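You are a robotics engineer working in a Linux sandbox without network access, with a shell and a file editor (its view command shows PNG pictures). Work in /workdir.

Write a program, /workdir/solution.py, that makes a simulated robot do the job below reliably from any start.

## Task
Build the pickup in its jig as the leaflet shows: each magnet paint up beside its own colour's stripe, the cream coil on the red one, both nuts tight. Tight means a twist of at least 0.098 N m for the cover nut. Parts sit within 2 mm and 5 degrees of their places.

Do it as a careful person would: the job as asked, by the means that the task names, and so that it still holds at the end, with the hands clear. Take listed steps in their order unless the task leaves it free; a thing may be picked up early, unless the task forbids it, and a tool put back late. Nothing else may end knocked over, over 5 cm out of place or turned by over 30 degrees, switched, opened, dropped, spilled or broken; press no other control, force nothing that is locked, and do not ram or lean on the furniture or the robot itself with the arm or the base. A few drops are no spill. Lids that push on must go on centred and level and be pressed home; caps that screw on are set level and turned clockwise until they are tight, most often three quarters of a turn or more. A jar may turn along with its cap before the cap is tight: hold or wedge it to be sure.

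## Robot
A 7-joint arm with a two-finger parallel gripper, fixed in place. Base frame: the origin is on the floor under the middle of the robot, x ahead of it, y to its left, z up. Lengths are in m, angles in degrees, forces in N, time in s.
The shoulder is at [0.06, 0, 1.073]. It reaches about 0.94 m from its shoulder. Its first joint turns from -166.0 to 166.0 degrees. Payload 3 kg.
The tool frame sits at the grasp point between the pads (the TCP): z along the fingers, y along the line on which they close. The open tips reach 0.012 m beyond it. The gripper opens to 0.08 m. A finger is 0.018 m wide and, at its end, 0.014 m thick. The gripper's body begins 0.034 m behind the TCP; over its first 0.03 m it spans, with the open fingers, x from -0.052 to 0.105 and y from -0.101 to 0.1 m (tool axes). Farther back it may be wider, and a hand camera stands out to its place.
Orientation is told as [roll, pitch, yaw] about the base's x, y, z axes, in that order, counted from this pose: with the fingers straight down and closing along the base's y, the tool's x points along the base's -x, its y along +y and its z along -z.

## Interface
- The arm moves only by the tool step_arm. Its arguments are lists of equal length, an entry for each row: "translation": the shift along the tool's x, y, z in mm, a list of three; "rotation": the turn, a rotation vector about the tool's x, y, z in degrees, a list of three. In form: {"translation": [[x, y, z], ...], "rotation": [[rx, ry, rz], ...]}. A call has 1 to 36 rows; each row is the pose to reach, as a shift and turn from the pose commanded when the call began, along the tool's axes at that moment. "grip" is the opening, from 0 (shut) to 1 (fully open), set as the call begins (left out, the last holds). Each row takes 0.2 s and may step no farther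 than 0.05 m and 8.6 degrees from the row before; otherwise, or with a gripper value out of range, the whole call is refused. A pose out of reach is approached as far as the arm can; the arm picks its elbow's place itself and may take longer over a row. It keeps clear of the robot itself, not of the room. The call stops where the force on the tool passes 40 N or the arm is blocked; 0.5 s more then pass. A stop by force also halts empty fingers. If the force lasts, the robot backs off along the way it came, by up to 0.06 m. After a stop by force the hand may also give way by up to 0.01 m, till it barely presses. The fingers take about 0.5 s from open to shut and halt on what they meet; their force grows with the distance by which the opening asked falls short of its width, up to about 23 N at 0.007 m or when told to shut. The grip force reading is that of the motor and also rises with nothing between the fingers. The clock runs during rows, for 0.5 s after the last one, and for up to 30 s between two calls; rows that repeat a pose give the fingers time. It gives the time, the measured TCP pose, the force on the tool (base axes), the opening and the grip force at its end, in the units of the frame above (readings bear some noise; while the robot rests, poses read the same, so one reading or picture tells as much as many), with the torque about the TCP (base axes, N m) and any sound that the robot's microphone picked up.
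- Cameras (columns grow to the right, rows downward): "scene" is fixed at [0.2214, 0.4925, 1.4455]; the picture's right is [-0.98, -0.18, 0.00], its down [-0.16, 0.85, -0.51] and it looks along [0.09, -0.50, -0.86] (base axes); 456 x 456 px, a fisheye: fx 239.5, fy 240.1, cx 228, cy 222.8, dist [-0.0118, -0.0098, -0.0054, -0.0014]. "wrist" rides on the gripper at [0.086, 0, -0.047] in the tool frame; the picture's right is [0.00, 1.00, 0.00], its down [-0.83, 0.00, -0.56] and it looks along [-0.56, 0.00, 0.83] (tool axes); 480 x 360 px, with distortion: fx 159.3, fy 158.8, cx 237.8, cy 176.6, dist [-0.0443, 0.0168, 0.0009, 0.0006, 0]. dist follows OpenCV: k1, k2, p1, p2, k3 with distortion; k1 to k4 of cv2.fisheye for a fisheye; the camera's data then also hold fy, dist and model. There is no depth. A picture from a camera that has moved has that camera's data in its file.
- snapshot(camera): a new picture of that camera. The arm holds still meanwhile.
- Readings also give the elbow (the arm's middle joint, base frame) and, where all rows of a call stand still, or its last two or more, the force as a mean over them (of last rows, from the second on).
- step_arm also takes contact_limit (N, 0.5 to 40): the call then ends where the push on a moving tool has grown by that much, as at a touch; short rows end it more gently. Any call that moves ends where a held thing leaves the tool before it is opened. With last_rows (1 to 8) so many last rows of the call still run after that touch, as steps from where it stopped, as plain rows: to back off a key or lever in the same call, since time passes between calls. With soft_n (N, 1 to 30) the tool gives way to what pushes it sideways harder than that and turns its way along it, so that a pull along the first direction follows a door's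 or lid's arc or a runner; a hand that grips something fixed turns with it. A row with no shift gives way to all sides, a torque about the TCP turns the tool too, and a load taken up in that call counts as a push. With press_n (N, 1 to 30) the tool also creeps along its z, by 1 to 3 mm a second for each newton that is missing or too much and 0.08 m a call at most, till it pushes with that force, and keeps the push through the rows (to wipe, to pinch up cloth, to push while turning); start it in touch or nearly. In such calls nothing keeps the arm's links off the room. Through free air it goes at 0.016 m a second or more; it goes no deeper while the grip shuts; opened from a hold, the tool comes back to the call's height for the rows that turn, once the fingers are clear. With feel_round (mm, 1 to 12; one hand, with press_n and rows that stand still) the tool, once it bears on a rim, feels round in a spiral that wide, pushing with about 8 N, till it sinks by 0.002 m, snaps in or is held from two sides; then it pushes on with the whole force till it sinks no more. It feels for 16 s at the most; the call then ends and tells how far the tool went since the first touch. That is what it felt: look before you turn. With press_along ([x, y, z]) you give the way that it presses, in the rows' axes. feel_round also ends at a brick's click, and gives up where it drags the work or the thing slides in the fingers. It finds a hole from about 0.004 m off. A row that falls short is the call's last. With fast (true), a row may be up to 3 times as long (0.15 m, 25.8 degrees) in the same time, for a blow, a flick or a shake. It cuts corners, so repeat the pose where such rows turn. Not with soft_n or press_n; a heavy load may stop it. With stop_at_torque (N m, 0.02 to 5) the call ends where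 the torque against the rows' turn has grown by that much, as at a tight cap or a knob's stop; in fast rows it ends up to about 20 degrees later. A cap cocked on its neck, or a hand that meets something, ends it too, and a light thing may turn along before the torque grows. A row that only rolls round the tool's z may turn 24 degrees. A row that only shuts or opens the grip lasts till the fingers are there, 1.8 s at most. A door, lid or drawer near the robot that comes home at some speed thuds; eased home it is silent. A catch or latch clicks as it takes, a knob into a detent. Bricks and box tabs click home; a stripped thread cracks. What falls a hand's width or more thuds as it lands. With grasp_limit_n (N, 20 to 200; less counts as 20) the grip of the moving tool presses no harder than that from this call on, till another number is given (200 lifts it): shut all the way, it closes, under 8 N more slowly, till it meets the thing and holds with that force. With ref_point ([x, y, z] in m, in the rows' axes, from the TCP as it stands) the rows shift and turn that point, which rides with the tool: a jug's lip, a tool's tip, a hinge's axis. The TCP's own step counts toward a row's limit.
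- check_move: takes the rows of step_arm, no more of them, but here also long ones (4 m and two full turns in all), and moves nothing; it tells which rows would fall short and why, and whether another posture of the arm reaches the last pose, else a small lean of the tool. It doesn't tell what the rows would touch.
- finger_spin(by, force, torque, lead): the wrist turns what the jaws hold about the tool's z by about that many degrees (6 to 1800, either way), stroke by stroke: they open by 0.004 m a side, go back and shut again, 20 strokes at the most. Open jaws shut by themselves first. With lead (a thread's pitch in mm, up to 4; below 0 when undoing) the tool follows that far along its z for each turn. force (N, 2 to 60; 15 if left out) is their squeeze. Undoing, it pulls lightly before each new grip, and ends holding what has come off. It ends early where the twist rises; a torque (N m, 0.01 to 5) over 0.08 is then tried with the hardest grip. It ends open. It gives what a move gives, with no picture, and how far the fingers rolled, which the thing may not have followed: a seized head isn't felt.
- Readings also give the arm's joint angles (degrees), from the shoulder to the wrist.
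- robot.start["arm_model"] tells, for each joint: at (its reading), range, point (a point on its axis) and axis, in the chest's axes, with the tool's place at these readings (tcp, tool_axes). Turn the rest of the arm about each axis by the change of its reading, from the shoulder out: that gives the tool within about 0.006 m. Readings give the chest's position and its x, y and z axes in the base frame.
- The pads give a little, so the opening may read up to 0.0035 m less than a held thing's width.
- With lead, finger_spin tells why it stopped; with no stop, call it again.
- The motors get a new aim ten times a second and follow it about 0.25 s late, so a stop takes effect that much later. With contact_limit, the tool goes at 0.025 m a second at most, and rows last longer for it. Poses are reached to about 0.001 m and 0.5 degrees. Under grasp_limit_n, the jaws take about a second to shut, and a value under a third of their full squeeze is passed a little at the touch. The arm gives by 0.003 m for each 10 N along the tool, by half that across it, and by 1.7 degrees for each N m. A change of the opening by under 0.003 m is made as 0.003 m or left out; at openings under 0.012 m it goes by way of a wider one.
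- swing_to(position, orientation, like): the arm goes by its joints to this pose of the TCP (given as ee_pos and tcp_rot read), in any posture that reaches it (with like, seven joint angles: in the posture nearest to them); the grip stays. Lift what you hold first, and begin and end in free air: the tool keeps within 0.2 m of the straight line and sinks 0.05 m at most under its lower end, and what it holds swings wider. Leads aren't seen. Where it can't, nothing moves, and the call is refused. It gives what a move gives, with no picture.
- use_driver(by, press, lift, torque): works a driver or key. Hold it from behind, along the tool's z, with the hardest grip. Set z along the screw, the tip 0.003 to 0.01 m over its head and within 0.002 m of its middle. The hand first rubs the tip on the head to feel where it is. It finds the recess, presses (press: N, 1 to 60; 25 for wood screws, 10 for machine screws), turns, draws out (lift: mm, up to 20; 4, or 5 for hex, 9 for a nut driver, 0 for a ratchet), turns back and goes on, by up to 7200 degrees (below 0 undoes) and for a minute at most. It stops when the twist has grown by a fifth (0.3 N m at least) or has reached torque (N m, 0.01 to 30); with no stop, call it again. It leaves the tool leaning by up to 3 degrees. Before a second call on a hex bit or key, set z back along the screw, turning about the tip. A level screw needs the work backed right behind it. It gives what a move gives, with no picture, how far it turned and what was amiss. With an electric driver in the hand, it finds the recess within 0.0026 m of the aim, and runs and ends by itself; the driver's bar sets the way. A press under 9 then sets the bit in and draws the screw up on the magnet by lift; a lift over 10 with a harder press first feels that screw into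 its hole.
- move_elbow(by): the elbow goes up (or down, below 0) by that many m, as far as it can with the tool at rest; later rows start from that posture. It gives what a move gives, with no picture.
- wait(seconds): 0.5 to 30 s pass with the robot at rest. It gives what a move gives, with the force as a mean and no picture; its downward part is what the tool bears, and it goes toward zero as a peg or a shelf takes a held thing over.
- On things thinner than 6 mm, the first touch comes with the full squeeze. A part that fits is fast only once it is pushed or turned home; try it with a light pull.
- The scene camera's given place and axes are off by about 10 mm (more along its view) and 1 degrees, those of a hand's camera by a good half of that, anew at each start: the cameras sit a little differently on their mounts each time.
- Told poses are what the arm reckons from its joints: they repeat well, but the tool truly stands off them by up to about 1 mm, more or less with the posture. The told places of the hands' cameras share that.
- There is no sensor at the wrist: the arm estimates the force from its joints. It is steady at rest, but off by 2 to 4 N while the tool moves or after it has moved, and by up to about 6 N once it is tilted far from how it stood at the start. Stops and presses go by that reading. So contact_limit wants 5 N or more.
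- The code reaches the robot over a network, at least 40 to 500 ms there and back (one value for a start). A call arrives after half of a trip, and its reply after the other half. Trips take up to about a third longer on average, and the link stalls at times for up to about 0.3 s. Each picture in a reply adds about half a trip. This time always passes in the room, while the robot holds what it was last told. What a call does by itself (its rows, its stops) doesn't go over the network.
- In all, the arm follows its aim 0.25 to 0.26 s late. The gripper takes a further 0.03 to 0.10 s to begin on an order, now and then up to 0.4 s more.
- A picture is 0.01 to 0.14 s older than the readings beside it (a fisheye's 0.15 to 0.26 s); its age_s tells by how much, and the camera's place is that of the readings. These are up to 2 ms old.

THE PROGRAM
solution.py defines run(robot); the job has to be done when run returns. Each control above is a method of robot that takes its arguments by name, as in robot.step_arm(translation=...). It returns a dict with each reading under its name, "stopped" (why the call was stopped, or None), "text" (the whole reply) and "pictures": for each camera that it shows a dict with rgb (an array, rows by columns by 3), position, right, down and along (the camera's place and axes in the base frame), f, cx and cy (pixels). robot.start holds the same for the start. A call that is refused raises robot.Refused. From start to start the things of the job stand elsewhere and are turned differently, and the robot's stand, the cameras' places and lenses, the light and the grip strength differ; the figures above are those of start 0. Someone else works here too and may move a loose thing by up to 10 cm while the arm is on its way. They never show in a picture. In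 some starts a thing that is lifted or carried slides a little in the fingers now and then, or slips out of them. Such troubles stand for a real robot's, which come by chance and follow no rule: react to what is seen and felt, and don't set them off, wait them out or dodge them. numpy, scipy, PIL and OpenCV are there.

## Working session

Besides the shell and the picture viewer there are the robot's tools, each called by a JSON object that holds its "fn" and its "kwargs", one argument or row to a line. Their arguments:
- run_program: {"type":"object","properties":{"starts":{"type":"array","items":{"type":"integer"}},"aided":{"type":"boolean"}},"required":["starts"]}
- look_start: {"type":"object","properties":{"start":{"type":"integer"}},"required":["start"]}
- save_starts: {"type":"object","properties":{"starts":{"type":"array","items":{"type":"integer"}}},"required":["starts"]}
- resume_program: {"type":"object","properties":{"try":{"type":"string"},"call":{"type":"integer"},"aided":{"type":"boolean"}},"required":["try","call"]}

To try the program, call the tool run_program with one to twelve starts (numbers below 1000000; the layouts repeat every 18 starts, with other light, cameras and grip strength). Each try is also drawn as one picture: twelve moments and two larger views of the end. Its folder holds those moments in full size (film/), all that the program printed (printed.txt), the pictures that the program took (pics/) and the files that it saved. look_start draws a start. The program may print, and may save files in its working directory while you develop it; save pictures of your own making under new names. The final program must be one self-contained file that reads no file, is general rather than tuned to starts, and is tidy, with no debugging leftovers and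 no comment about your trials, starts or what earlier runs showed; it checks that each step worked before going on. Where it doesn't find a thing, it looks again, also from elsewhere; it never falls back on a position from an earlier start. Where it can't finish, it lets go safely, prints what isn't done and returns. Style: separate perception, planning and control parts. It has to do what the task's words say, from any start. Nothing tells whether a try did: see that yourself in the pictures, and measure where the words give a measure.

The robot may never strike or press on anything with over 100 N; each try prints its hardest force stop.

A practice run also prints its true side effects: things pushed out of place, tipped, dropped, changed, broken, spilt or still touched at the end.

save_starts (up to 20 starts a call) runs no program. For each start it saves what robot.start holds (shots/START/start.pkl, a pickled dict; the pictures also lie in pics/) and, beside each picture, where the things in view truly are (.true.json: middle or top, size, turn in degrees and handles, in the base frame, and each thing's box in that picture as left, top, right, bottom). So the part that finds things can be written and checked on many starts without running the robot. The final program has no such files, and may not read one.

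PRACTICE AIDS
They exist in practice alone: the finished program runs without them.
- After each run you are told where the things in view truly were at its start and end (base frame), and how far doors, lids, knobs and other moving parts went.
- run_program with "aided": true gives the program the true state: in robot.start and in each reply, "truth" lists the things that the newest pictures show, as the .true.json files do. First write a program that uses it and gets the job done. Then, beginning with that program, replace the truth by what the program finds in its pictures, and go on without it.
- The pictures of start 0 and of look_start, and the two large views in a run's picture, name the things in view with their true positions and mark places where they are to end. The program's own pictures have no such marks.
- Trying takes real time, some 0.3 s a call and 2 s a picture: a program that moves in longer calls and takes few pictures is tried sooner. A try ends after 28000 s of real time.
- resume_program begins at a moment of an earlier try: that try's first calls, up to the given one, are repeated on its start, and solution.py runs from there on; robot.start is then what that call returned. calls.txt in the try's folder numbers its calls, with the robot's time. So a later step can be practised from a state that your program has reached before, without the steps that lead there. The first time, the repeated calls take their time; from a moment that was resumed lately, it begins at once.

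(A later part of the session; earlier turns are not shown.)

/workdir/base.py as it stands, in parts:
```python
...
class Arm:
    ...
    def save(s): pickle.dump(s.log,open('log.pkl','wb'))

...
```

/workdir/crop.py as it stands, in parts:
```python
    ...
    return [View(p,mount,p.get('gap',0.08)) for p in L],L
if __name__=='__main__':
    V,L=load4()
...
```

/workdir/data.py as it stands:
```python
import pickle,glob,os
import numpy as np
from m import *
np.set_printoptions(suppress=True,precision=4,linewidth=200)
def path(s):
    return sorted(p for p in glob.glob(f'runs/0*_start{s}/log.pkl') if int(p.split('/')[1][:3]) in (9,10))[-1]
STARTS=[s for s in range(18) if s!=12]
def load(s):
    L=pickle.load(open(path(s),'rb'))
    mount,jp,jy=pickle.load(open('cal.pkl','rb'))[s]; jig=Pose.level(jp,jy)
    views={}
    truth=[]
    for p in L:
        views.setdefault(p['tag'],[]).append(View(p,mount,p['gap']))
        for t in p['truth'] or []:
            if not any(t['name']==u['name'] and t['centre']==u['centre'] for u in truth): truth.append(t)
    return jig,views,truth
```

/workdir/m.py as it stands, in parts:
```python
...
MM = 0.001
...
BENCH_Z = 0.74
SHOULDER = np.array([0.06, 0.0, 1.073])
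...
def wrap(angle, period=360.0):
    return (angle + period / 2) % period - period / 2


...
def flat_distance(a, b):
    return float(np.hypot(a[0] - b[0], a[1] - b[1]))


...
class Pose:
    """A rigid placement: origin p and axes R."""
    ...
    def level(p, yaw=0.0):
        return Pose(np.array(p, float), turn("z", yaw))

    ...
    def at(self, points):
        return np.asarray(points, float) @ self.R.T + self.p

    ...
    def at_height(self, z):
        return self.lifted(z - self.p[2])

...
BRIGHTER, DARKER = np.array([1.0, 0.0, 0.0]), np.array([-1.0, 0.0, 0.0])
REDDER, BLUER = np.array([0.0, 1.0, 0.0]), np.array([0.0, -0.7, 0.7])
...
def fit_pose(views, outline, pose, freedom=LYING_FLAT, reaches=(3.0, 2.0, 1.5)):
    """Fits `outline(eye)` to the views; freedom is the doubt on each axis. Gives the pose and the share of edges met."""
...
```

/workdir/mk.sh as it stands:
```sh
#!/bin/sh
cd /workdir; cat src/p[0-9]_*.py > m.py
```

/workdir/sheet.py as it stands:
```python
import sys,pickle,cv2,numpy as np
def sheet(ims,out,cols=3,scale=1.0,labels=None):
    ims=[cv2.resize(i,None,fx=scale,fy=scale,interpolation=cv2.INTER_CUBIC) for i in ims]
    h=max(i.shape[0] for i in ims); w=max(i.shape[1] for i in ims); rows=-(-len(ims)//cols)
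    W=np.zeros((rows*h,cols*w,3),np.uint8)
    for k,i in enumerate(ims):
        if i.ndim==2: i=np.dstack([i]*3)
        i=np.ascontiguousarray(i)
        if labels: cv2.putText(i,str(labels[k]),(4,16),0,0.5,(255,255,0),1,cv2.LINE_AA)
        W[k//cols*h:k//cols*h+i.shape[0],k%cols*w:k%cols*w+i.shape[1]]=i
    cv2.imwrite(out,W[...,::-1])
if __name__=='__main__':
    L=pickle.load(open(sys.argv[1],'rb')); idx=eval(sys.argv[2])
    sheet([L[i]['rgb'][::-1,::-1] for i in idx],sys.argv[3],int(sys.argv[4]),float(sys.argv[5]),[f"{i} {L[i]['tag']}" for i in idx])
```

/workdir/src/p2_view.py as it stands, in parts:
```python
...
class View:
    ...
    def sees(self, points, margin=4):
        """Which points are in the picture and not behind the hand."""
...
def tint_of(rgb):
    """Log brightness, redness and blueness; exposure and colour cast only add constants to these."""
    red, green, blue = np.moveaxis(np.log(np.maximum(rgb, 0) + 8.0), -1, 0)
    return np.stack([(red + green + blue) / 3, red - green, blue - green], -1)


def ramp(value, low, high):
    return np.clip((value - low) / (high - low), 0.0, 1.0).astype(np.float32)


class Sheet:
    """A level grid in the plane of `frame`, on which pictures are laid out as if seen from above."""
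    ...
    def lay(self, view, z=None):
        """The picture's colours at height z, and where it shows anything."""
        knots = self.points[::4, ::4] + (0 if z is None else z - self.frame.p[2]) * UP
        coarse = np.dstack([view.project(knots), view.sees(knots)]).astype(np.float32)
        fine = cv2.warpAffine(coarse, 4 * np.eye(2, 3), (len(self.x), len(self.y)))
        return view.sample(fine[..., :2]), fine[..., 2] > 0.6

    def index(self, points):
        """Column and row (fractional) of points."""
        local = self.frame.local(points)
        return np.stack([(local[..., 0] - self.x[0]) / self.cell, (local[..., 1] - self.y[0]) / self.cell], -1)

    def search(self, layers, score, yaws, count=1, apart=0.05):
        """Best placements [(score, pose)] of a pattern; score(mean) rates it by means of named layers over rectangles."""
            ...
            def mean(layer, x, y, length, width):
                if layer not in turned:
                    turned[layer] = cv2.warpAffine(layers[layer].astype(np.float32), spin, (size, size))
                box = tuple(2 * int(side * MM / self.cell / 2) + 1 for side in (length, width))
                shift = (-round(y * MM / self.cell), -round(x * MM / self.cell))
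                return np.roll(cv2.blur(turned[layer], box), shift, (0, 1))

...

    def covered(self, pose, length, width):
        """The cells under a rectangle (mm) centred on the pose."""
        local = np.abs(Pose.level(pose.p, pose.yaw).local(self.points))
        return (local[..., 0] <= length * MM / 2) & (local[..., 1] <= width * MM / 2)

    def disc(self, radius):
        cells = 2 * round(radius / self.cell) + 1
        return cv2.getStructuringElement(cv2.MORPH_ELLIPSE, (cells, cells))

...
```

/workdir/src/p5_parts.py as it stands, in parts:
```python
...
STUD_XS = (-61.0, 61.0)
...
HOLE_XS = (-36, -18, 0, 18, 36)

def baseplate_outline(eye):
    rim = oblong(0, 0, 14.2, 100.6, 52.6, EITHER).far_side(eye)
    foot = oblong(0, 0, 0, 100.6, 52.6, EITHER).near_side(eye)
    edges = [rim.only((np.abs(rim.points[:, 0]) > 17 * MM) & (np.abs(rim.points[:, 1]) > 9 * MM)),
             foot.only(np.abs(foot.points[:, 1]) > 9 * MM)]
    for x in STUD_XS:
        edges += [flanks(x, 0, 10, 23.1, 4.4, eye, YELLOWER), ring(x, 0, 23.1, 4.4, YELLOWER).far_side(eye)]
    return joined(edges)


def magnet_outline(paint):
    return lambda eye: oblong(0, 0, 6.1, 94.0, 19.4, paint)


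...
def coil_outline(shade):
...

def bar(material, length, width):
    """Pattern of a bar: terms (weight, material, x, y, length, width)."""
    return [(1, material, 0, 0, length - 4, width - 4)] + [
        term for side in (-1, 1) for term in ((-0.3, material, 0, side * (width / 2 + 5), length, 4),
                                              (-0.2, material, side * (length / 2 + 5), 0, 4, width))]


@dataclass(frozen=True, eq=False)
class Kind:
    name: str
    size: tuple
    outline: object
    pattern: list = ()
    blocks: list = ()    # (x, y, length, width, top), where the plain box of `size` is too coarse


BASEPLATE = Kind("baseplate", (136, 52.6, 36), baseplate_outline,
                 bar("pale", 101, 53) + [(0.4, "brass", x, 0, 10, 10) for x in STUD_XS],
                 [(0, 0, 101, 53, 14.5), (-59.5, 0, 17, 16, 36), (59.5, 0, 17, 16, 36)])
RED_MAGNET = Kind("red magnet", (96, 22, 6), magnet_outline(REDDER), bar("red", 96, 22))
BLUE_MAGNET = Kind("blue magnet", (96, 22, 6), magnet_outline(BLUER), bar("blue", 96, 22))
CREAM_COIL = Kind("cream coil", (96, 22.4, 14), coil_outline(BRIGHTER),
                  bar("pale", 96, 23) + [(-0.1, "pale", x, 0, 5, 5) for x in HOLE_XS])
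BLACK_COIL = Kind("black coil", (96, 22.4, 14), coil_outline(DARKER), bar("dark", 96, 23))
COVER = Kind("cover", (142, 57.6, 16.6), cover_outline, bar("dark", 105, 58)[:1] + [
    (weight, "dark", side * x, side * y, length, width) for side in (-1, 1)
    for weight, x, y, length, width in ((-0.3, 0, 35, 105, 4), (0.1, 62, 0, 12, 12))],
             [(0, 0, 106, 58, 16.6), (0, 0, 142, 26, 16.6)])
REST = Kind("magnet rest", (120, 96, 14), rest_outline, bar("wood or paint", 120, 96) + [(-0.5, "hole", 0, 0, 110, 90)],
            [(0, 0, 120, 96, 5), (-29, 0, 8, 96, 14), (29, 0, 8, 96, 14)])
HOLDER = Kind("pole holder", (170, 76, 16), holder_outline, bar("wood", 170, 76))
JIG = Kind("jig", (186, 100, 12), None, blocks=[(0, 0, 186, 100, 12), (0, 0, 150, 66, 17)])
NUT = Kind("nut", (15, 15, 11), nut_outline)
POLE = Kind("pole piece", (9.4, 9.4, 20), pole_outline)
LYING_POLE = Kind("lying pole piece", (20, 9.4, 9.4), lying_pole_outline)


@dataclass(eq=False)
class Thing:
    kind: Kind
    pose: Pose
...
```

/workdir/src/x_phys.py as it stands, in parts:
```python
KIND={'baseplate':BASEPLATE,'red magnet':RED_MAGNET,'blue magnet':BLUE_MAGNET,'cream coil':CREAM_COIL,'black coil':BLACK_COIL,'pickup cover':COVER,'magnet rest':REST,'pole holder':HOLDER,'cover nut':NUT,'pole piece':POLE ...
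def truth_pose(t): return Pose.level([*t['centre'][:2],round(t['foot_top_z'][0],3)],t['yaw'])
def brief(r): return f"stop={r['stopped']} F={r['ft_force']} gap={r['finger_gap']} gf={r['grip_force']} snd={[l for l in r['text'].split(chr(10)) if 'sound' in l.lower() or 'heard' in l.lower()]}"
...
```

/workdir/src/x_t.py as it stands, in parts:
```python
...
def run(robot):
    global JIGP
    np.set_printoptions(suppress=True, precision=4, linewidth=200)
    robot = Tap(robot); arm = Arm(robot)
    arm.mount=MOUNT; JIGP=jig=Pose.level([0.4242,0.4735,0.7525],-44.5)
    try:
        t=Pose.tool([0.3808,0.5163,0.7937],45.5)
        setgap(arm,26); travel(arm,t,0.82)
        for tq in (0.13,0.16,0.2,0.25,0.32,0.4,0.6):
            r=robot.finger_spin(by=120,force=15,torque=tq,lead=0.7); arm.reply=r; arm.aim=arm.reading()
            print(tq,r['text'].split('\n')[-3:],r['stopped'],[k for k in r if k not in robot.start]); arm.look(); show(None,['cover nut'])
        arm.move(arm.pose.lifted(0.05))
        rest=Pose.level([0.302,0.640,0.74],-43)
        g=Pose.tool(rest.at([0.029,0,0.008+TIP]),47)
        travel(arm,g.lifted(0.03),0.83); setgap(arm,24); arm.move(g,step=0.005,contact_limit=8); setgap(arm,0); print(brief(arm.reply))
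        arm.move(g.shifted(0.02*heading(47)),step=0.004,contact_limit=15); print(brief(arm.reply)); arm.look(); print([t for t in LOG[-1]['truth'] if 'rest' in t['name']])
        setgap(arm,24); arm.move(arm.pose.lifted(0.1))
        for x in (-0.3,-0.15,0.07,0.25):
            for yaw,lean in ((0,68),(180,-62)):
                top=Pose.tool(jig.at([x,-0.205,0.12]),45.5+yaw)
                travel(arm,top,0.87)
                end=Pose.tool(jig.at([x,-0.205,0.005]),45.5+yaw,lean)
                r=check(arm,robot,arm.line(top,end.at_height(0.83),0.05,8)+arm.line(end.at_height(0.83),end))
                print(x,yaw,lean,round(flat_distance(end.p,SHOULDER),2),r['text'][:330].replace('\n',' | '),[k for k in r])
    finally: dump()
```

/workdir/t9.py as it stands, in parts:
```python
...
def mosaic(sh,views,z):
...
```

```bash
cd /workdir && python - <<'E'
s=open('src/p2_view.py').read()
a=s.index('    def covered(self'); b=s.index('    def disc(self')
s=s[:a]+'''    def covered(self, pose, length, width):
        """The cells under a rectangle (mm) centred on the pose."""
        corners = np.array([(-1, -1, 0), (1, -1, 0), (1, 1, 0), (-1, 1, 0)]) * (length, width, 0) * MM / 2
        cells = np.zeros(self.points.shape[:2], np.uint8)
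        outline = np.round(16 * self.index(Pose.level(pose.p, pose.yaw).at(corners))).astype(np.int32)
        return cv2.fillConvexPoly(cells, outline, 1, shift=4) > 0

'''+s[b:]
open('src/p2_view.py','w').write(s)
s=open('src/p5_parts.py').read()
a=s.index('def bar(material')
s=s[:a]+'''def bar(material, length, width):
    """Pattern of a bar: terms (weight, material, x, y, length, width)."""
    return [(1, material, 0, 0, length - 3, width - 3)] + [
        term for side in (-1, 1) for term in ((-0.3, material, 0, side * (width / 2 + 5), length, 4),
                                              (-0.2, material, side * (length / 2 + 5), 0, 4, width))]


def spot(material, diameter):
    """Pattern of a disc."""
    return [(1.45, material, 0, 0, 0.7 * diameter, 0.7 * diameter), (-1.5, material, 0, 0, 2 * diameter, 2 * diameter)]


@dataclass(frozen=True, eq=False)
class Kind:
    name: str
    size: tuple
    outline: object = None
    pattern: list = ()
    face: float = 15     # the height at which the pattern shows
    blocks: list = ()    # (x, y, length, width, top), where the plain box of `size` is too coarse

    @property
    def round(self):
        return self.size[0] == self.size[1]


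BASEPLATE = Kind("baseplate", (136, 52.6, 36), baseplate_outline,
                 bar("pale", 101, 53) + [(0.4, "brass", x, 0, 10, 10) for x in STUD_XS], 8,
                 [(0, 0, 101, 53, 14.5), (-59.5, 0, 17, 16, 36), (59.5, 0, 17, 16, 36)])
RED_MAGNET = Kind("red magnet", (96, 22, 6), magnet_outline(REDDER), bar("red", 94, 20), 6)
BLUE_MAGNET = Kind("blue magnet", (96, 22, 6), magnet_outline(BLUER), bar("blue", 94, 20), 6)
CREAM_COIL = Kind("cream coil", (96, 22.4, 14), coil_outline(BRIGHTER),
                  bar("pale", 96, 23) + [(-0.1, "pale", x, 0, 5, 5) for x in HOLE_XS] + [(0.3, "pale", 0, 0, 90, 20)])
BLACK_COIL = Kind("black coil", (96, 22.4, 14), coil_outline(DARKER), bar("dark", 96, 23))
COVER = Kind("cover", (142, 57.6, 16.6), cover_outline, [(1, "dark", 0, 0, 101, 54)] + [
    (weight, "dark", side * x, side * y, length, width) for side in (-1, 1)
    for weight, x, y, length, width in ((-0.3, 0, 35, 105, 4), (0.1, 62, 0, 12, 12))], 15,
             [(0, 0, 106, 58, 16.6), (0, 0, 142, 26, 16.6)])
REST = Kind("magnet rest", (120, 96, 14), rest_outline, bar("wood or paint", 120, 96), 8,
            [(0, 0, 120, 96, 5), (-29, 0, 8, 96, 14), (29, 0, 8, 96, 14)])
HOLDER = Kind("pole holder", (170, 76, 16), holder_outline, bar("wood", 170, 76))
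JIG = Kind("jig", (186, 100, 12), blocks=[(0, 0, 186, 100, 12), (0, 0, 150, 66, 17)])
NUT = Kind("nut", (15, 15, 11), nut_outline, spot("brass", 15), 11)
POLE = Kind("pole piece", (9.5, 9.5, 20), pole_outline, spot("steel", 9.5), 20)
LYING_POLE = Kind("lying pole piece", (20, 9.5, 9.5), lying_pole_outline, bar("steel", 20, 9), 8)


@dataclass(eq=False)
class Thing:
    kind: Kind
    pose: Pose
    belief: float = 1.0

    def covers(self, sheet, margin=0.0):
        """For each block of the thing, the cells under it and the height of its top."""
        length, width, height = self.kind.size
        return [(sheet.covered(self.pose @ Pose.level([x * MM, y * MM, 0]), along + 2 * margin, across + 2 * margin),
                 self.pose.p[2] + top * MM)
                for x, y, along, across, top in self.kind.blocks or [(0, 0, length, width, height)]]

    def footprint(self, sheet, margin=0.0):
        return np.any([cells for cells, _ in self.covers(sheet, margin)], 0)


'''
open('src/p5_parts.py','w').write(s)
E
cat > src/p6_find.py <<'E'
# ======================================================================================
# Perception: finding the parts on the bench
# ======================================================================================

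def materials_of(tint):
    """How much each cell looks like each material, from its tint relative to the bare bench."""
    light, red, blue = np.moveaxis(tint, -1, 0)
    warm = red - blue
    grey = ramp(warm, 0.15, 0.3) * ramp(-warm, -1.0, -0.8)
    layers = {
        "warmth": warm,
        "pale": grey * ramp(light, -0.35, 0.05),
        "dark": grey * ramp(-light, 0.0, 0.3),
        "steel": grey * ramp(light, -0.55, -0.25),
        "wood": ramp(warm, 0.7, 0.9) * ramp(-red, -1.1, -0.8),
        "brass": ramp(-blue, 0.5, 0.7) * ramp(-red, -0.9, -0.7),
        "red": ramp(red, 0.8, 1.2),
        "blue": ramp(-warm, 0.35, 0.65),
    }
    layers["wood or paint"] = np.minimum(ramp(warm, 0.6, 0.8) + layers["blue"], 1.0)
    return layers


class Mosaic:
    """Several views laid on one sheet; at the right height they agree on what lies there."""

    def __init__(self, views, sheet):
        self.views, self.sheet = views, sheet
        self.ranges = np.array([np.linalg.norm(sheet.points - view.camera.p, axis=-1) for view in views], np.float32)
        self.known = {}

    def materials(self, z, voters=5):
        key = round(z / (3 * MM))
        if key not in self.known:
            laid = [self.sheet.lay(view, z) for view in self.views]
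            tints = np.array([(tint_of(colours) - view.bench_tint) * seen[..., None]
                              for view, (colours, seen) in zip(self.views, laid)])
            seen = np.array([seen for _, seen in laid])
            nearest = np.argsort(np.where(seen, self.ranges, np.inf), 0)
            turns = np.arange(voters)[:, None, None] % np.maximum(seen.sum(0), 1)
            votes = np.take_along_axis(tints, np.take_along_axis(nearest, turns, 0)[..., None], 0)
            self.known[key] = materials_of(np.sort(votes, 0)[voters // 2])
        return self.known[key]

    def best_views(self, point, count=4):
        views = [view for view in self.views if view.sees(point)]
        return sorted(views, key=lambda view: np.linalg.norm(view.camera.p - point))[:count]

    def find(self, kind, support=BENCH_Z, allowed=1.0, count=1, layers=None):
        """The likeliest things of a kind that stand at the height `support`, on the allowed cells."""
        layers = layers or self.materials(support + kind.face * MM)
        layers = {name: layer * allowed for name, layer in layers.items()}
        placements = self.sheet.search(
            layers, lambda mean: sum(weight * mean(*term) for weight, *term in kind.pattern),
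            [0] if kind.round else range(0, 180, 6), count, apart=0.9 * kind.size[1] * MM)
        things = []
        for score, pose in placements:
            views = self.best_views(pose.at_height(support + kind.face * MM).p)
            if score > 0.25 and views:
                pose, met = fit_pose(views, kind.outline, pose.at_height(support), (3, 3, 0, 0, 0, 4 * (not kind.round)),
                                     (4.0, 2.5, 1.5))
                things.append(Thing(kind, pose, (score, met)))
        return things


E
sh mk.sh; cat > t14.py <<'E'
from data import *
import sys,time
NAME={BASEPLATE:'baseplate',RED_MAGNET:'red magnet',BLUE_MAGNET:'blue magnet',CREAM_COIL:'cream coil',BLACK_COIL:'black coil',COVER:'pickup cover',REST:'magnet rest',HOLDER:'pole holder',NUT:'cover nut',POLE:'pole piece',LYING_POLE:'pole piece'}
def err(th,T):
    c=[t for t in T if t['name']==NAME[th.kind] and (t['tilt']>45)==(th.kind is LYING_POLE)]
    if not c: return 99,0
    t=min(c,key=lambda t:flat_distance(t['centre'],th.pose.p))
    return flat_distance(t['centre'],th.pose.p)*1000,0 if th.kind.round else wrap(t['yaw']-th.pose.yaw,180)
if __name__=='__main__':
  for s in STARTS[int(sys.argv[1])::2]:
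    t0=time.time(); jig,V,T=load(s)
    sh=Sheet((jig@Pose.level([-0.05,-0.02,0])).at_height(BENCH_Z),0.47,0.27,1.5*MM); M=Mosaic(V['survey'],sh)
    ok=~Thing(JIG,jig.at_height(BENCH_Z)).footprint(sh,2)
    o=[]
    for k,z in ((HOLDER,0),(REST,0),(COVER,0),(BASEPLATE,0),(CREAM_COIL,0),(BLACK_COIL,0),(RED_MAGNET,14),(BLUE_MAGNET,14)):
        c=M.find(k,BENCH_Z+z*MM,ok,2)
        o.append(k.name[:5]+' '+'/'.join('%.1f,%.1f(%.0f)'%(*t.belief,min(99,err(t,T)[0])) for t in c))
    print(s,' '.join(o),'%.0fs'%(time.time()-t0),flush=True)
E
python t14.py 0 > o0.txt & python t14.py 1 > o1.txt; wait; cat o0.txt o1.txt
```

```text
0 pole  1.0,0.9(2)/0.6,0.3(99) magne 0.9,0.6(1)/0.7,0.4(99) cover 1.2,0.8(2)/0.7,0.5(55) basep 1.1,0.7(2)/0.8,0.4(99) cream 1.1,0.7(2)/0.7,0.6(18) black 0.9,0.9(2)/0.6,0.7(19) red m 1.0,0.9(2)/0.6,0.7(19) blue  1.0,0.9(1)/0.6,0.7(20) 7s
2 pole  1.0,0.8(2)/0.5,0.3(99) magne 0.9,0.6(2)/0.7,0.2(99) cover 1.2,0.8(1)/0.7,0.4(53) basep 1.2,0.6(2)/0.8,0.3(99) cream 1.0,0.8(1)/0.6,0.6(18) black 0.9,0.9(1)/0.7,0.2(99) red m 1.0,0.9(1)/0.6,0.7(18) blue  1.0,0.9(2)/0.6,0.6(18) 7s
4 pole  1.0,0.7(1)/0.5,0.3(99) magne 0.9,0.4(1)/0.7,0.4(99) cover 1.2,0.8(1)/0.7,0.5(53) basep 1.1,0.6(2)/0.8,0.5(99) cream 1.0,0.6(2)/0.6,0.5(17) black 0.9,0.8(2)/0.6,0.3(99) red m 1.0,0.8(2)/0.6,0.7(19) blue  1.0,0.9(2)/0.6,0.7(20) 5s
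6 pole  1.0,1.0(1)/0.5,0.2(99) magne 0.9,0.7(1)/0.7,0.2(99) cover 1.2,0.9(1)/0.7,0.4(54) basep 1.2,0.7(1)/0.8,0.4(99) cream 1.0,0.9(1)/0.6,0.8(17) black 0.9,1.0(1)/0.6,0.8(19) red m 1.0,0.9(1)/0.6,0.7(18) blue  1.0,0.9(1)/0.6,0.7(19) 6s
8 pole  1.0,0.9(1)/0.5,0.4(99) magne 0.9,0.6(2)/0.7,0.3(99) cover 1.2,0.9(1)/0.7,0.5(53) basep 1.2,0.6(2)/0.8,0.4(99) cream 1.0,0.8(1)/0.7,0.8(17) black 0.9,0.9(2)/0.6,0.3(99) red m 1.0,0.9(1)/0.6,0.7(22) blue  1.0,0.9(2)/0.6,0.7(19) 6s
10 pole  1.0,1.0(0)/0.5,0.4(99) magne 0.9,0.6(1)/0.7,0.3(99) cover 1.2,0.9(1)/0.7,0.5(53) basep 1.2,0.6(1)/0.8,0.5(99) cream 1.1,1.0(1)/0.7,0.8(19) black 0.9,0.9(1)/0.7,0.3(99) red m 1.0,0.9(1)/0.6,0.7(19) blue  1.0,0.9(1)/0.6,0.8(19) 5s
13 pole  1.0,0.9(1)/0.6,0.2(99) magne 0.9,0.7(0)/0.7,0.3(99) cover 1.2,0.9(0)/0.7,0.5(54) basep 1.1,0.6(1)/0.7,0.4(99) cream 1.1,0.7(0)/0.7,0.7(18) black 0.8,0.9(0)/0.7,0.2(99) red m 1.0,0.9(1)/0.6,0.7(18) blue  1.0,0.9(0)/0.6,0.7(18) 6s
15 pole  1.0,0.8(1)/0.5,0.2(99) magne 0.9,0.6(1)/0.7,0.2(99) cover 1.2,0.8(1)/0.7,0.4(54) basep 1.2,0.6(0)/0.8,0.3(99) cream 1.0,0.6(0)/0.6,0.6(17) black 0.9,0.9(1)/0.6,0.3(99) red m 1.0,0.9(1)/0.6,0.7(19) blue  1.0,0.9(1)/0.6,0.7(20) 6s
17 pole  1.0,1.0(0)/0.5,0.2(99) magne 0.9,0.7(1)/0.7,0.3(99) cover 1.2,0.9(1)/0.7,0.5(55) basep 1.3,0.6(0)/0.7,0.4(99) cream 1.0,1.0(0)/0.6,0.9(18) black 0.9,1.0(1)/0.7,0.3(99) red m 1.0,0.9(1)/0.6,0.7(16) blue  1.0,0.9(1)/0.6,0.7(18) 5s
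1 pole  1.0,1.0(2)/0.5,0.3(99) magne 0.9,0.6(1)/0.7,0.3(99) cover 1.1,0.9(1)/0.7,0.5(55) basep 1.1,0.6(2)/0.8,0.4(99) cream 1.0,1.0(1)/0.7,0.8(19) black 0.9,0.9(2)/0.6,0.8(19) red m 1.0,0.9(2)/0.6,0.7(13) blue  0.9,0.9(1)/0.6,0.7(19) 7s
3 pole  1.0,1.0(1)/0.5,0.1(99) magne 0.9,0.6(1)/0.7,0.3(99) cover 1.2,0.9(2)/0.7,0.4(55) basep 1.1,0.6(1)/0.9,0.4(99) cream 1.1,0.9(0)/0.7,0.7(18) black 0.9,0.9(2)/0.6,0.2(99) red m 1.0,0.9(3)/0.6,0.7(17) blue  1.0,0.9(1)/0.6,0.7(18) 7s
5 pole  1.0,1.0(2)/0.5,0.2(99) magne 0.7,0.5(20)/0.7,0.4(99) cover 1.2,0.8(2)/0.7,0.5(55) basep 1.3,0.7(2)/0.8,0.3(99) cream 1.1,1.0(2)/0.7,0.9(19) black 0.8,1.0(2)/0.6,0.3(99) red m 1.0,0.9(1)/0.6,0.8(17) blue  1.0,0.9(1)/0.6,0.7(19) 7s
7 pole  1.0,1.0(1)/0.5,0.2(99) magne 0.9,0.6(1)/0.7,0.3(99) cover 1.1,0.9(2)/0.7,0.4(55) basep 1.3,0.6(1)/0.8,0.3(99) cream 1.1,0.9(2)/0.7,0.8(17) black 0.9,1.0(1)/0.6,0.4(99) red m 1.0,0.9(2)/0.6,0.7(14) blue  1.0,0.9(3)/0.6,0.7(21) 5s
9 pole  1.0,0.9(2)/0.5,0.2(99) magne 0.9,0.6(2)/0.7,0.3(99) cover 1.2,0.9(2)/0.7,0.5(55) basep 1.2,0.7(3)/0.7,0.4(99) cream 1.0,0.7(2)/0.7,0.6(19) black 0.9,0.9(2)/0.6,0.7(16) red m 1.0,0.9(2)/0.6,0.8(20) blue  1.0,0.9(2)/0.6,0.7(16) 5s
11 pole  1.0,1.0(1)/0.5,0.2(99) magne 0.9,0.6(2)/0.7,0.3(99) cover 1.2,0.9(1)/0.7,0.5(55) basep 1.2,0.7(1)/0.8,0.4(99) cream 1.0,1.0(1)/0.7,0.8(17) black 0.9,0.9(2)/0.6,0.8(20) red m 1.0,0.9(1)/0.6,0.7(19) blue  1.0,0.9(2)/0.6,0.7(20) 5s
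14 pole  1.0,1.0(1)/0.5,0.3(99) magne 0.9,0.6(1)/0.7,0.3(99) cover 1.1,0.9(1)/0.7,0.3(99) basep 1.2,0.7(2)/0.8,0.4(99) cream 1.1,0.9(1)/0.7,0.7(18) black 0.9,1.0(1)/0.6,0.3(99) red m 1.0,0.9(1)/0.6,0.7(16) blue  1.0,0.9(3)/0.6,0.7(22) 6s
16 pole  1.0,1.0(1)/0.6,0.2(99) magne 0.9,0.5(3)/0.7,0.3(99) cover 1.1,0.9(2)/0.7,0.4(53) basep 1.2,0.7(2)/0.9,0.5(99) cream 1.0,1.0(1)/0.7,0.9(17) black 0.9,0.9(2)/0.6,0.8(20) red m 1.0,0.9(2)/0.6,0.7(18) blue  1.0,0.9(3)/0.6,0.6(16) 5s
```

```bash
cd /workdir && python - <<'E'
s=open('src/p6_find.py').read()
s=s.replace("things.append(Thing(kind, pose, (score, met)))","things.append(Thing(kind, pose, (score, met)))")
s+='''class Survey:
    """What a set of views shows of the bench: the parts, and the height of whatever else stands there."""

    def __init__(self, views, jig, wanted):
        self.jig = jig
        self.sheet = Sheet(bench_frame(jig) @ Pose.level([-0.05, -0.03, 0]), 0.48, 0.30, 1.5 * MM)
        self.mosaic = Mosaic(views, self.sheet)
        self.things = [Thing(JIG, jig.at_height(BENCH_Z))]
        hidden = ~self.see_through(views, BENCH_Z)
        self.front = self.front_edge(hidden)
        free = ~self.footprints(2.0)
        for kind, z in ((HOLDER, 0), (REST, 0), (COVER, 0), (BASEPLATE, 0), (CREAM_COIL, 0), (BLACK_COIL, 0), (RED_MAGNET, 14), (BLUE_MAGNET, 14)):
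            self.things += self.mosaic.find(kind, BENCH_Z + z * MM, free)
        self.ground = self.measure_ground(views, hidden)

    def footprints(self, margin):
        return np.any([thing.footprint(self.sheet, margin) for thing in self.things], 0)

    def see_through(self, views, z):
        """The cells at height z through which some view shows the bare bench."""
        clear = np.zeros(self.sheet.points.shape[:2], bool)
        for view, ranges in zip(views, self.mosaic.ranges):
            colours, seen = self.sheet.lay(view, z)
            _, red, blue = np.moveaxis(tint_of(cv2.blur(colours, (3, 3))) - view.bench_tint, -1, 0)
            clear |= seen & (ranges < 0.45) & (np.abs(red - blue) < 0.15)
        return cv2.morphologyEx(clear.astype(np.uint8), cv2.MORPH_OPEN, self.sheet.disc(4 * MM)) > 0

    def front_edge(self, hidden):
        """The row of the sheet on which the bench begins."""
        return int(np.median(np.argmax(~hidden, 0)))

    def measure_ground(self, views, hidden):
        """Heights of all that is bigger than a nut and no known part, carved out by the lines of sight."""
        bulk = hidden & ~self.footprints(6.0)
        bulk[:self.front + 6] = False
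        bulk = cv2.morphologyEx(bulk.astype(np.uint8), cv2.MORPH_OPEN, self.sheet.disc(14 * MM)) > 0
        heights, standing = np.zeros(hidden.shape, np.float32), bulk
        for height in (0.02, 0.04, 0.06, 0.08, 0.11, 0.14):
            heights[standing] = height
            standing = standing & ~self.see_through(views, BENCH_Z + height)
        heights[standing] = TALLEST
        behind = self.sheet.y > 0.14
        heights[behind] = np.minimum(CARD_SLOPE * self.sheet.cell * np.cumsum(bulk, 0), TALLEST)[behind] * bulk[behind]
        heights[:self.front] = -BENCH_Z
        return BENCH_Z + heights


TALLEST, CARD_SLOPE = 0.27, 1.4
def bench_frame(jig):
    """The jig's frame on the bench top, turned so that y points away from the robot."""
    return Pose.level(jig.p, jig.yaw + 180 * (jig.R[:, 1] @ (jig.p - SHOULDER) < 0)).at_height(BENCH_Z)
'''
open('src/p6_find.py','w').write(s)
E
sh mk.sh; cat > t15.py <<'E'
from t14 import *
def draw(S,T=None):
    sh=S.sheet; acc=0;W=0
    for v,r in zip(S.mosaic.views,S.mosaic.ranges):
        c,seen=sh.lay(v,0.745); w=seen*(0.2/r)**10; acc=acc+c*w[...,None];W=W+w
    im=np.clip(acc/(W[...,None]+1e-12),0,255).astype(np.uint8).copy()
    h=S.ground-BENCH_Z
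    col=cv2.applyColorMap(np.clip(h/0.15*255,0,255).astype(np.uint8),cv2.COLORMAP_JET)[...,::-1]
    im[h>0]=(0.6*im+0.4*col)[h>0]; im[h<0]//=2
    for t in S.things:
        cs,_=cv2.findContours(t.footprint(sh,1).astype(np.uint8),cv2.RETR_LIST,cv2.CHAIN_APPROX_NONE); cv2.drawContours(im,cs,-1,(255,0,255) if t.kind is LYING_POLE else (0,255,0),1)
    return im[::-1]
if __name__=='__main__':
    for s in STARTS[int(sys.argv[1])::2]:
        t0=time.time(); jig,V,T=load(s); S=Survey(V['survey'],jig,None)
        print(s,round(S.sheet.y[S.front]-0.03,3),round(time.time()-t0),end=' | ')
        np.save(f'v/s{s}.npy',draw(S))
E
python t15.py 0 > o0.txt & python t15.py 1 > o1.txt; wait; cat o0.txt o1.txt; python -c "
from sheet import *
ss=[0,1,2,3,4,5,9,13,14]
sheet([np.load(f'v/s{s}.npy') for s in ss],'v/a.png',3,0.9,ss)"
```

```text
0 -0.23 8 | 2 -0.23 10 | 4 -0.23 9 | 6 -0.23 10 | 8 -0.23 11 | 10 -0.23 8 | 13 -0.23 9 | 15 -0.23 12 | 17 -0.23 9 | 1 -0.23 9 | 3 -0.23 9 | 5 -0.23 11 | 7 -0.23 10 | 9 -0.23 10 | 11 -0.23 9 | 14 -0.23 9 | 16 -0.23 10 | 
```

View /workdir/v/a.png

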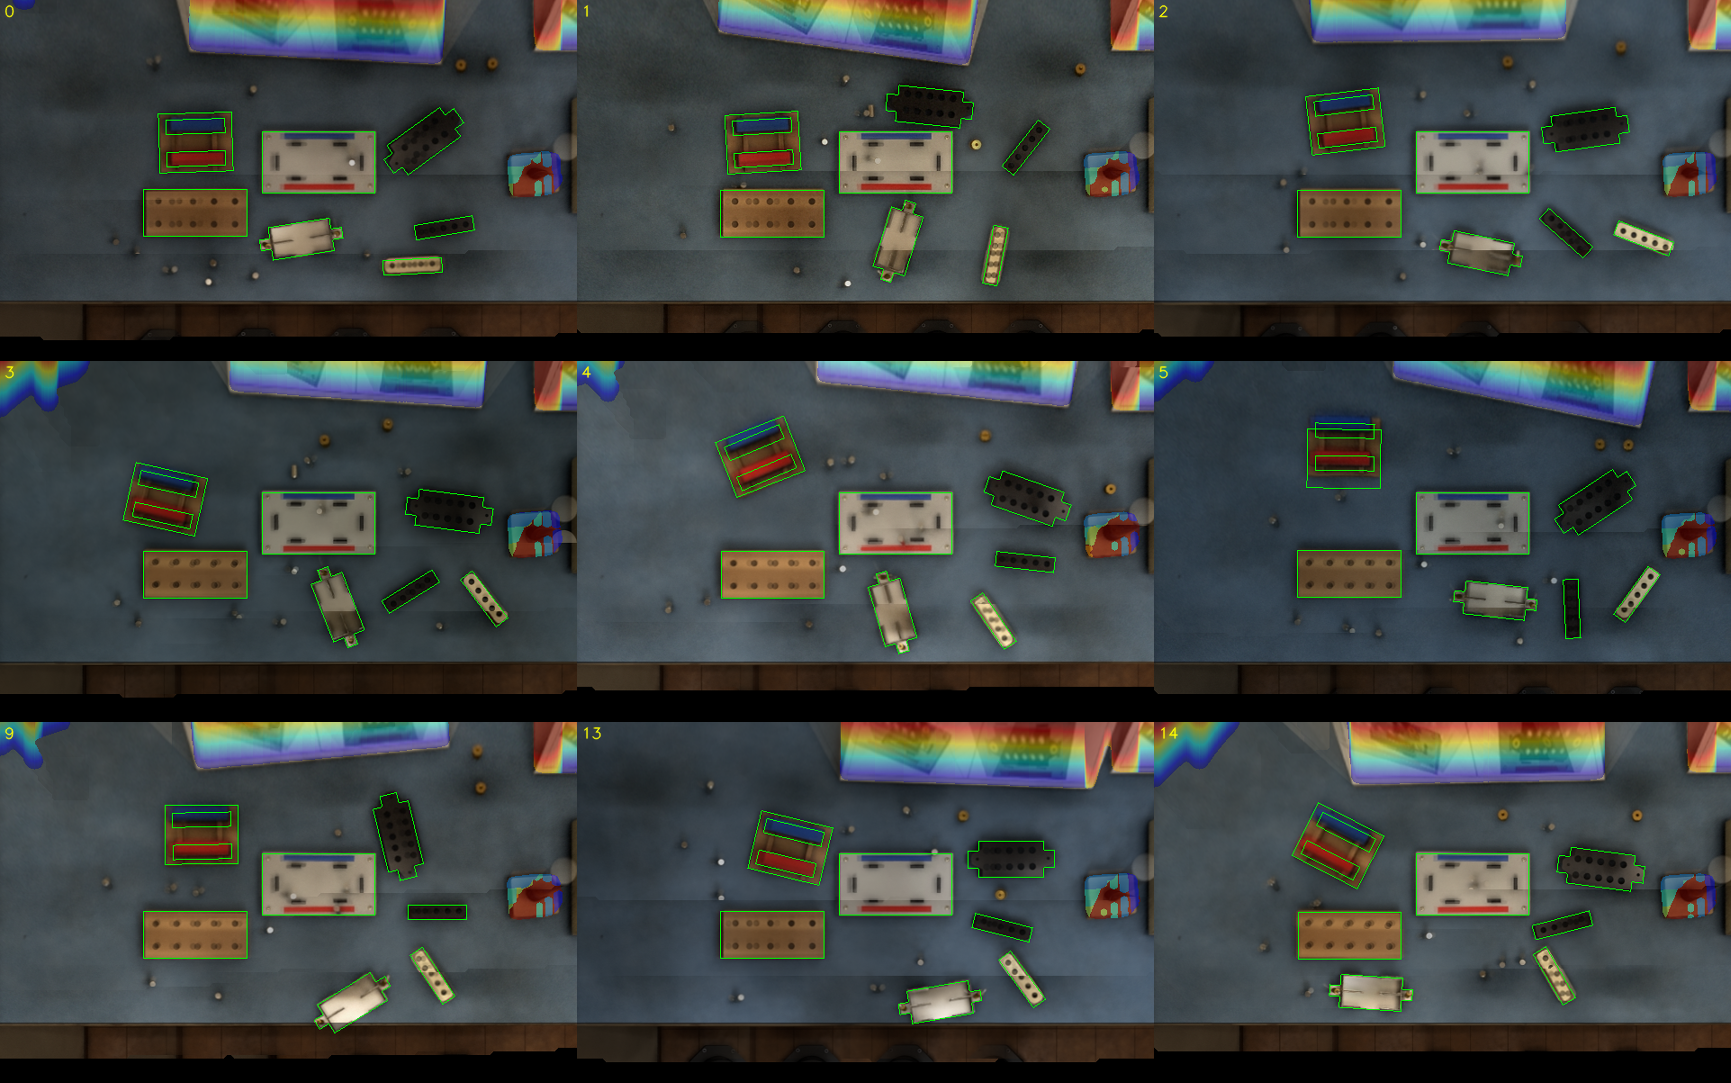

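```bash
cd /workdir && sed -i 's/Pose.level(\[-0.05, -0.03, 0\]), 0.48, 0.30/Pose.level([-0.01, 0.0, 0]), 0.51, 0.30/' src/p6_find.py && sh mk.sh && cat > t16.py <<'E'
from t14 import *
for s in STARTS[int(sys.argv[1])::2]:
    t0=time.time(); jig,V,T=load(s); S=Survey(V['survey'],jig,None); sh=S.sheet; M=S.mosaic
    ok=~S.footprints(1.5)&(cv2.dilate((S.ground!=np.float32(BENCH_Z)).astype(np.uint8),sh.disc(0.004))==0)
    o=[]
    for k,n in ((NUT,4),(POLE,13),(LYING_POLE,6)):
        c=M.find(k,BENCH_Z,ok,n)
        tr=[t for t in c if err(t,T)[0]<5]; fa=[t for t in c if err(t,T)[0]>=5]
        nt=sum(t['name']==NAME[k] and (t['tilt']>45)==(k is LYING_POLE) and t['foot_top_z'][0]<0.745 for t in T)
        near=lambda t:min(flat_distance(u['centre'],t.pose.p) for u in T if u['size'][0]<0.03)*1000
        o.append(f"{k.name[:4]} {len(tr)}/{nt} "+' '.join('%.2f,%.1f(%.0f)'%(*t.belief,err(t,T)[0]) for t in tr[-2:])+' F '+' '.join('%.2f,%.1f[%.0f]'%(*t.belief,near(t)) for t in fa[:3]))
    print(s,' | '.join(o),flush=True)
E
python t16.py 0 > o0.txt & python t16.py 1 > o1.txt; wait; cat o0.txt o1.txt
```

```text
0 nut 2/2 1.06,0.9(2) 1.05,0.9(2) F  | pole 9/9 0.90,0.9(2) 0.82,0.8(1) F 0.81,0.4[185] 0.80,0.3[45] 0.77,0.4[50] | lyin 0/0  F 0.85,0.3[82] 0.84,0.3[100] 0.76,0.2[142]
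2 nut 2/2 1.12,0.9(1) 1.04,0.9(1) F  | pole 8/8 0.91,0.7(1) 0.89,0.7(1) F 0.79,0.3[157] 0.79,0.2[11] 0.76,0.3[33] | lyin 0/0  F 0.86,0.2[106] 0.82,0.5[117] 0.75,0.3[131]
4 nut 2/2 1.04,0.9(2) 1.02,0.8(2) F  | pole 7/7 0.90,0.9(2) 0.89,0.8(2) F 0.83,0.2[80] 0.75,0.3[197] 0.74,0.3[22] | lyin 0/0  F 0.87,0.3[132] 0.77,0.3[156] 0.74,0.4[144]
6 nut 2/2 1.10,1.0(1) 1.09,1.0(0) F  | pole 8/8 0.94,0.9(0) 0.89,0.9(0) F 0.77,0.3[101] 0.73,0.3[108] 0.72,0.3[81] | lyin 0/0  F 0.90,0.2[100] 0.88,0.2[188] 0.86,0.4[227]
8 nut 2/2 1.12,0.9(2) 1.11,1.0(2) F  | pole 8/10 0.86,0.8(1) 0.81,1.0(1) F 0.87,0.3[156] 0.81,0.2[48] 0.72,0.3[322] | lyin 0/0  F 0.87,0.5[291] 0.74,0.2[310] 0.71,0.5[35]
10 nut 2/2 1.11,0.9(2) 1.06,1.0(2) F  | pole 6/8 0.99,0.9(1) 0.96,0.9(1) F 0.85,0.3[154] 0.78,0.4[131] 0.76,0.4[143] | lyin 1/1 0.99,0.6(3) F 0.85,0.3[122] 0.80,0.5[86] 0.78,0.4[179]
13 nut 2/2 1.11,1.0(1) 1.08,0.9(1) F  | pole 9/9 0.92,0.9(1) 0.81,0.9(1) F 0.91,0.2[204] 0.79,0.4[42] 0.77,0.3[99] | lyin 0/0  F 0.87,0.4[249] 0.87,0.2[96] 0.72,0.4[2]
15 nut 2/2 1.11,0.9(1) 1.02,0.9(1) F  | pole 7/7 0.85,0.8(1) 0.83,0.8(1) F 0.82,0.2[81] 0.81,0.3[57] 0.78,0.3[48] | lyin 0/0  F 0.91,0.2[187] 0.83,0.5[168] 0.81,0.3[99]
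17 nut 2/2 1.07,0.9(1) 1.04,0.9(0) F  | pole 8/9 0.95,0.9(1) 0.95,0.9(0) F 0.79,0.2[103] 0.75,0.4[188] 0.73,0.3[86] | lyin 1/1 0.99,0.4(2) F 0.83,0.4[213] 0.74,0.2[93] 0.72,0.3[178]
1 nut 2/2 1.01,1.0(1) 0.99,0.9(2) F  | pole 7/8 0.90,0.9(2) 0.81,0.8(0) F 0.78,0.4[131] 0.77,0.2[156] 0.74,0.5[121] | lyin 1/1 0.96,0.6(2) F 0.85,0.4[71] 0.76,0.3[181] 0.67,0.2[101]
3 nut 2/2 1.08,0.9(2) 1.06,0.9(1) F  | pole 8/8 0.97,0.8(3) 0.97,0.9(1) F 0.73,0.3[310] 0.73,0.3[276] 0.72,0.2[287] | lyin 1/1 0.98,0.7(1) F 0.80,0.4[253] 0.74,0.4[169] 0.67,0.3[4]
5 nut 2/2 1.10,1.0(2) 1.07,1.0(1) F  | pole 9/9 0.94,0.9(2) 0.90,0.9(2) F 0.85,0.4[55] 0.73,0.3[30] 0.70,0.3[209] | lyin 0/0  F 0.88,0.4[126] 0.82,0.4[136] 0.81,0.4[140]
7 nut 2/2 1.05,0.8(2) 0.98,0.9(1) F  | pole 7/7 0.96,0.8(1) 0.92,0.6(2) F 0.82,0.3[113] 0.75,0.2[9] 0.74,0.4[7] | lyin 1/1 0.99,0.4(4) F 0.95,0.3[188] 0.84,0.4[125] 0.83,0.3[100]
9 nut 2/2 1.04,0.8(2) 0.89,0.7(3) F  | pole 7/7 0.95,0.9(3) 0.95,0.8(2) F 0.74,0.4[176] 0.74,0.4[174] 0.73,0.3[158] | lyin 0/0  F 0.88,0.2[224] 0.84,0.4[103] 0.82,0.3[182]
11 nut 2/2 1.07,1.0(2) 1.03,1.0(2) F  | pole 9/9 0.88,0.9(2) 0.77,0.8(2) F 0.80,0.4[101] 0.75,0.4[143] 0.72,0.4[188] | lyin 1/1 0.96,0.4(2) F 0.85,0.3[176] 0.82,0.3[219] 0.81,0.3[92]
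14 nut 2/2 1.11,1.0(1) 1.10,0.9(1) F  | pole 9/9 0.98,0.7(2) 0.95,0.9(2) F 0.76,0.3[185] 0.76,0.2[33] 0.74,0.3[190] | lyin 0/0  F 0.86,0.3[103] 0.85,0.4[119] 0.77,0.5[216]
16 nut 2/2 1.11,1.0(2) 1.09,0.9(1) F  | pole 9/9 0.98,0.9(1) 0.93,0.9(2) F 0.87,0.3[223] 0.79,0.3[199] 0.77,0.4[75] | lyin 1/1 0.95,0.3(3) F 0.85,0.4[127] 0.73,0.3[72] 0.68,0.3[153]
```

```bash
cd /workdir && cat > t17.py <<'E'
from t14 import *
from sheet import sheet
ims=[]
for s in (8,10,7):
    jig,V,T=load(s); S=Survey(V['survey'],jig,None); sh=S.sheet; M=S.mosaic
    ok=~S.footprints(1.5)&(cv2.dilate((S.ground!=np.float32(BENCH_Z)).astype(np.uint8),sh.disc(0.004))==0)
    for z in (0.76,0.748):
        l=M.materials(z)['steel']
        im=np.dstack([l*255,l*255*ok,l*255*ok+60*~ok]).clip(0,255).astype(np.uint8).copy()
        for t in T:
            if t['name']=='pole piece': cv2.circle(im,tuple(np.round(sh.index(t['centre'])).astype(int).tolist()),9,(0,255,0) if t['tilt']<45 else (255,255,0),1)
        ims.append(im[::-1])
sheet(ims,'v/a.png',2)
E
python t17.py
```

```text
(no output)
```

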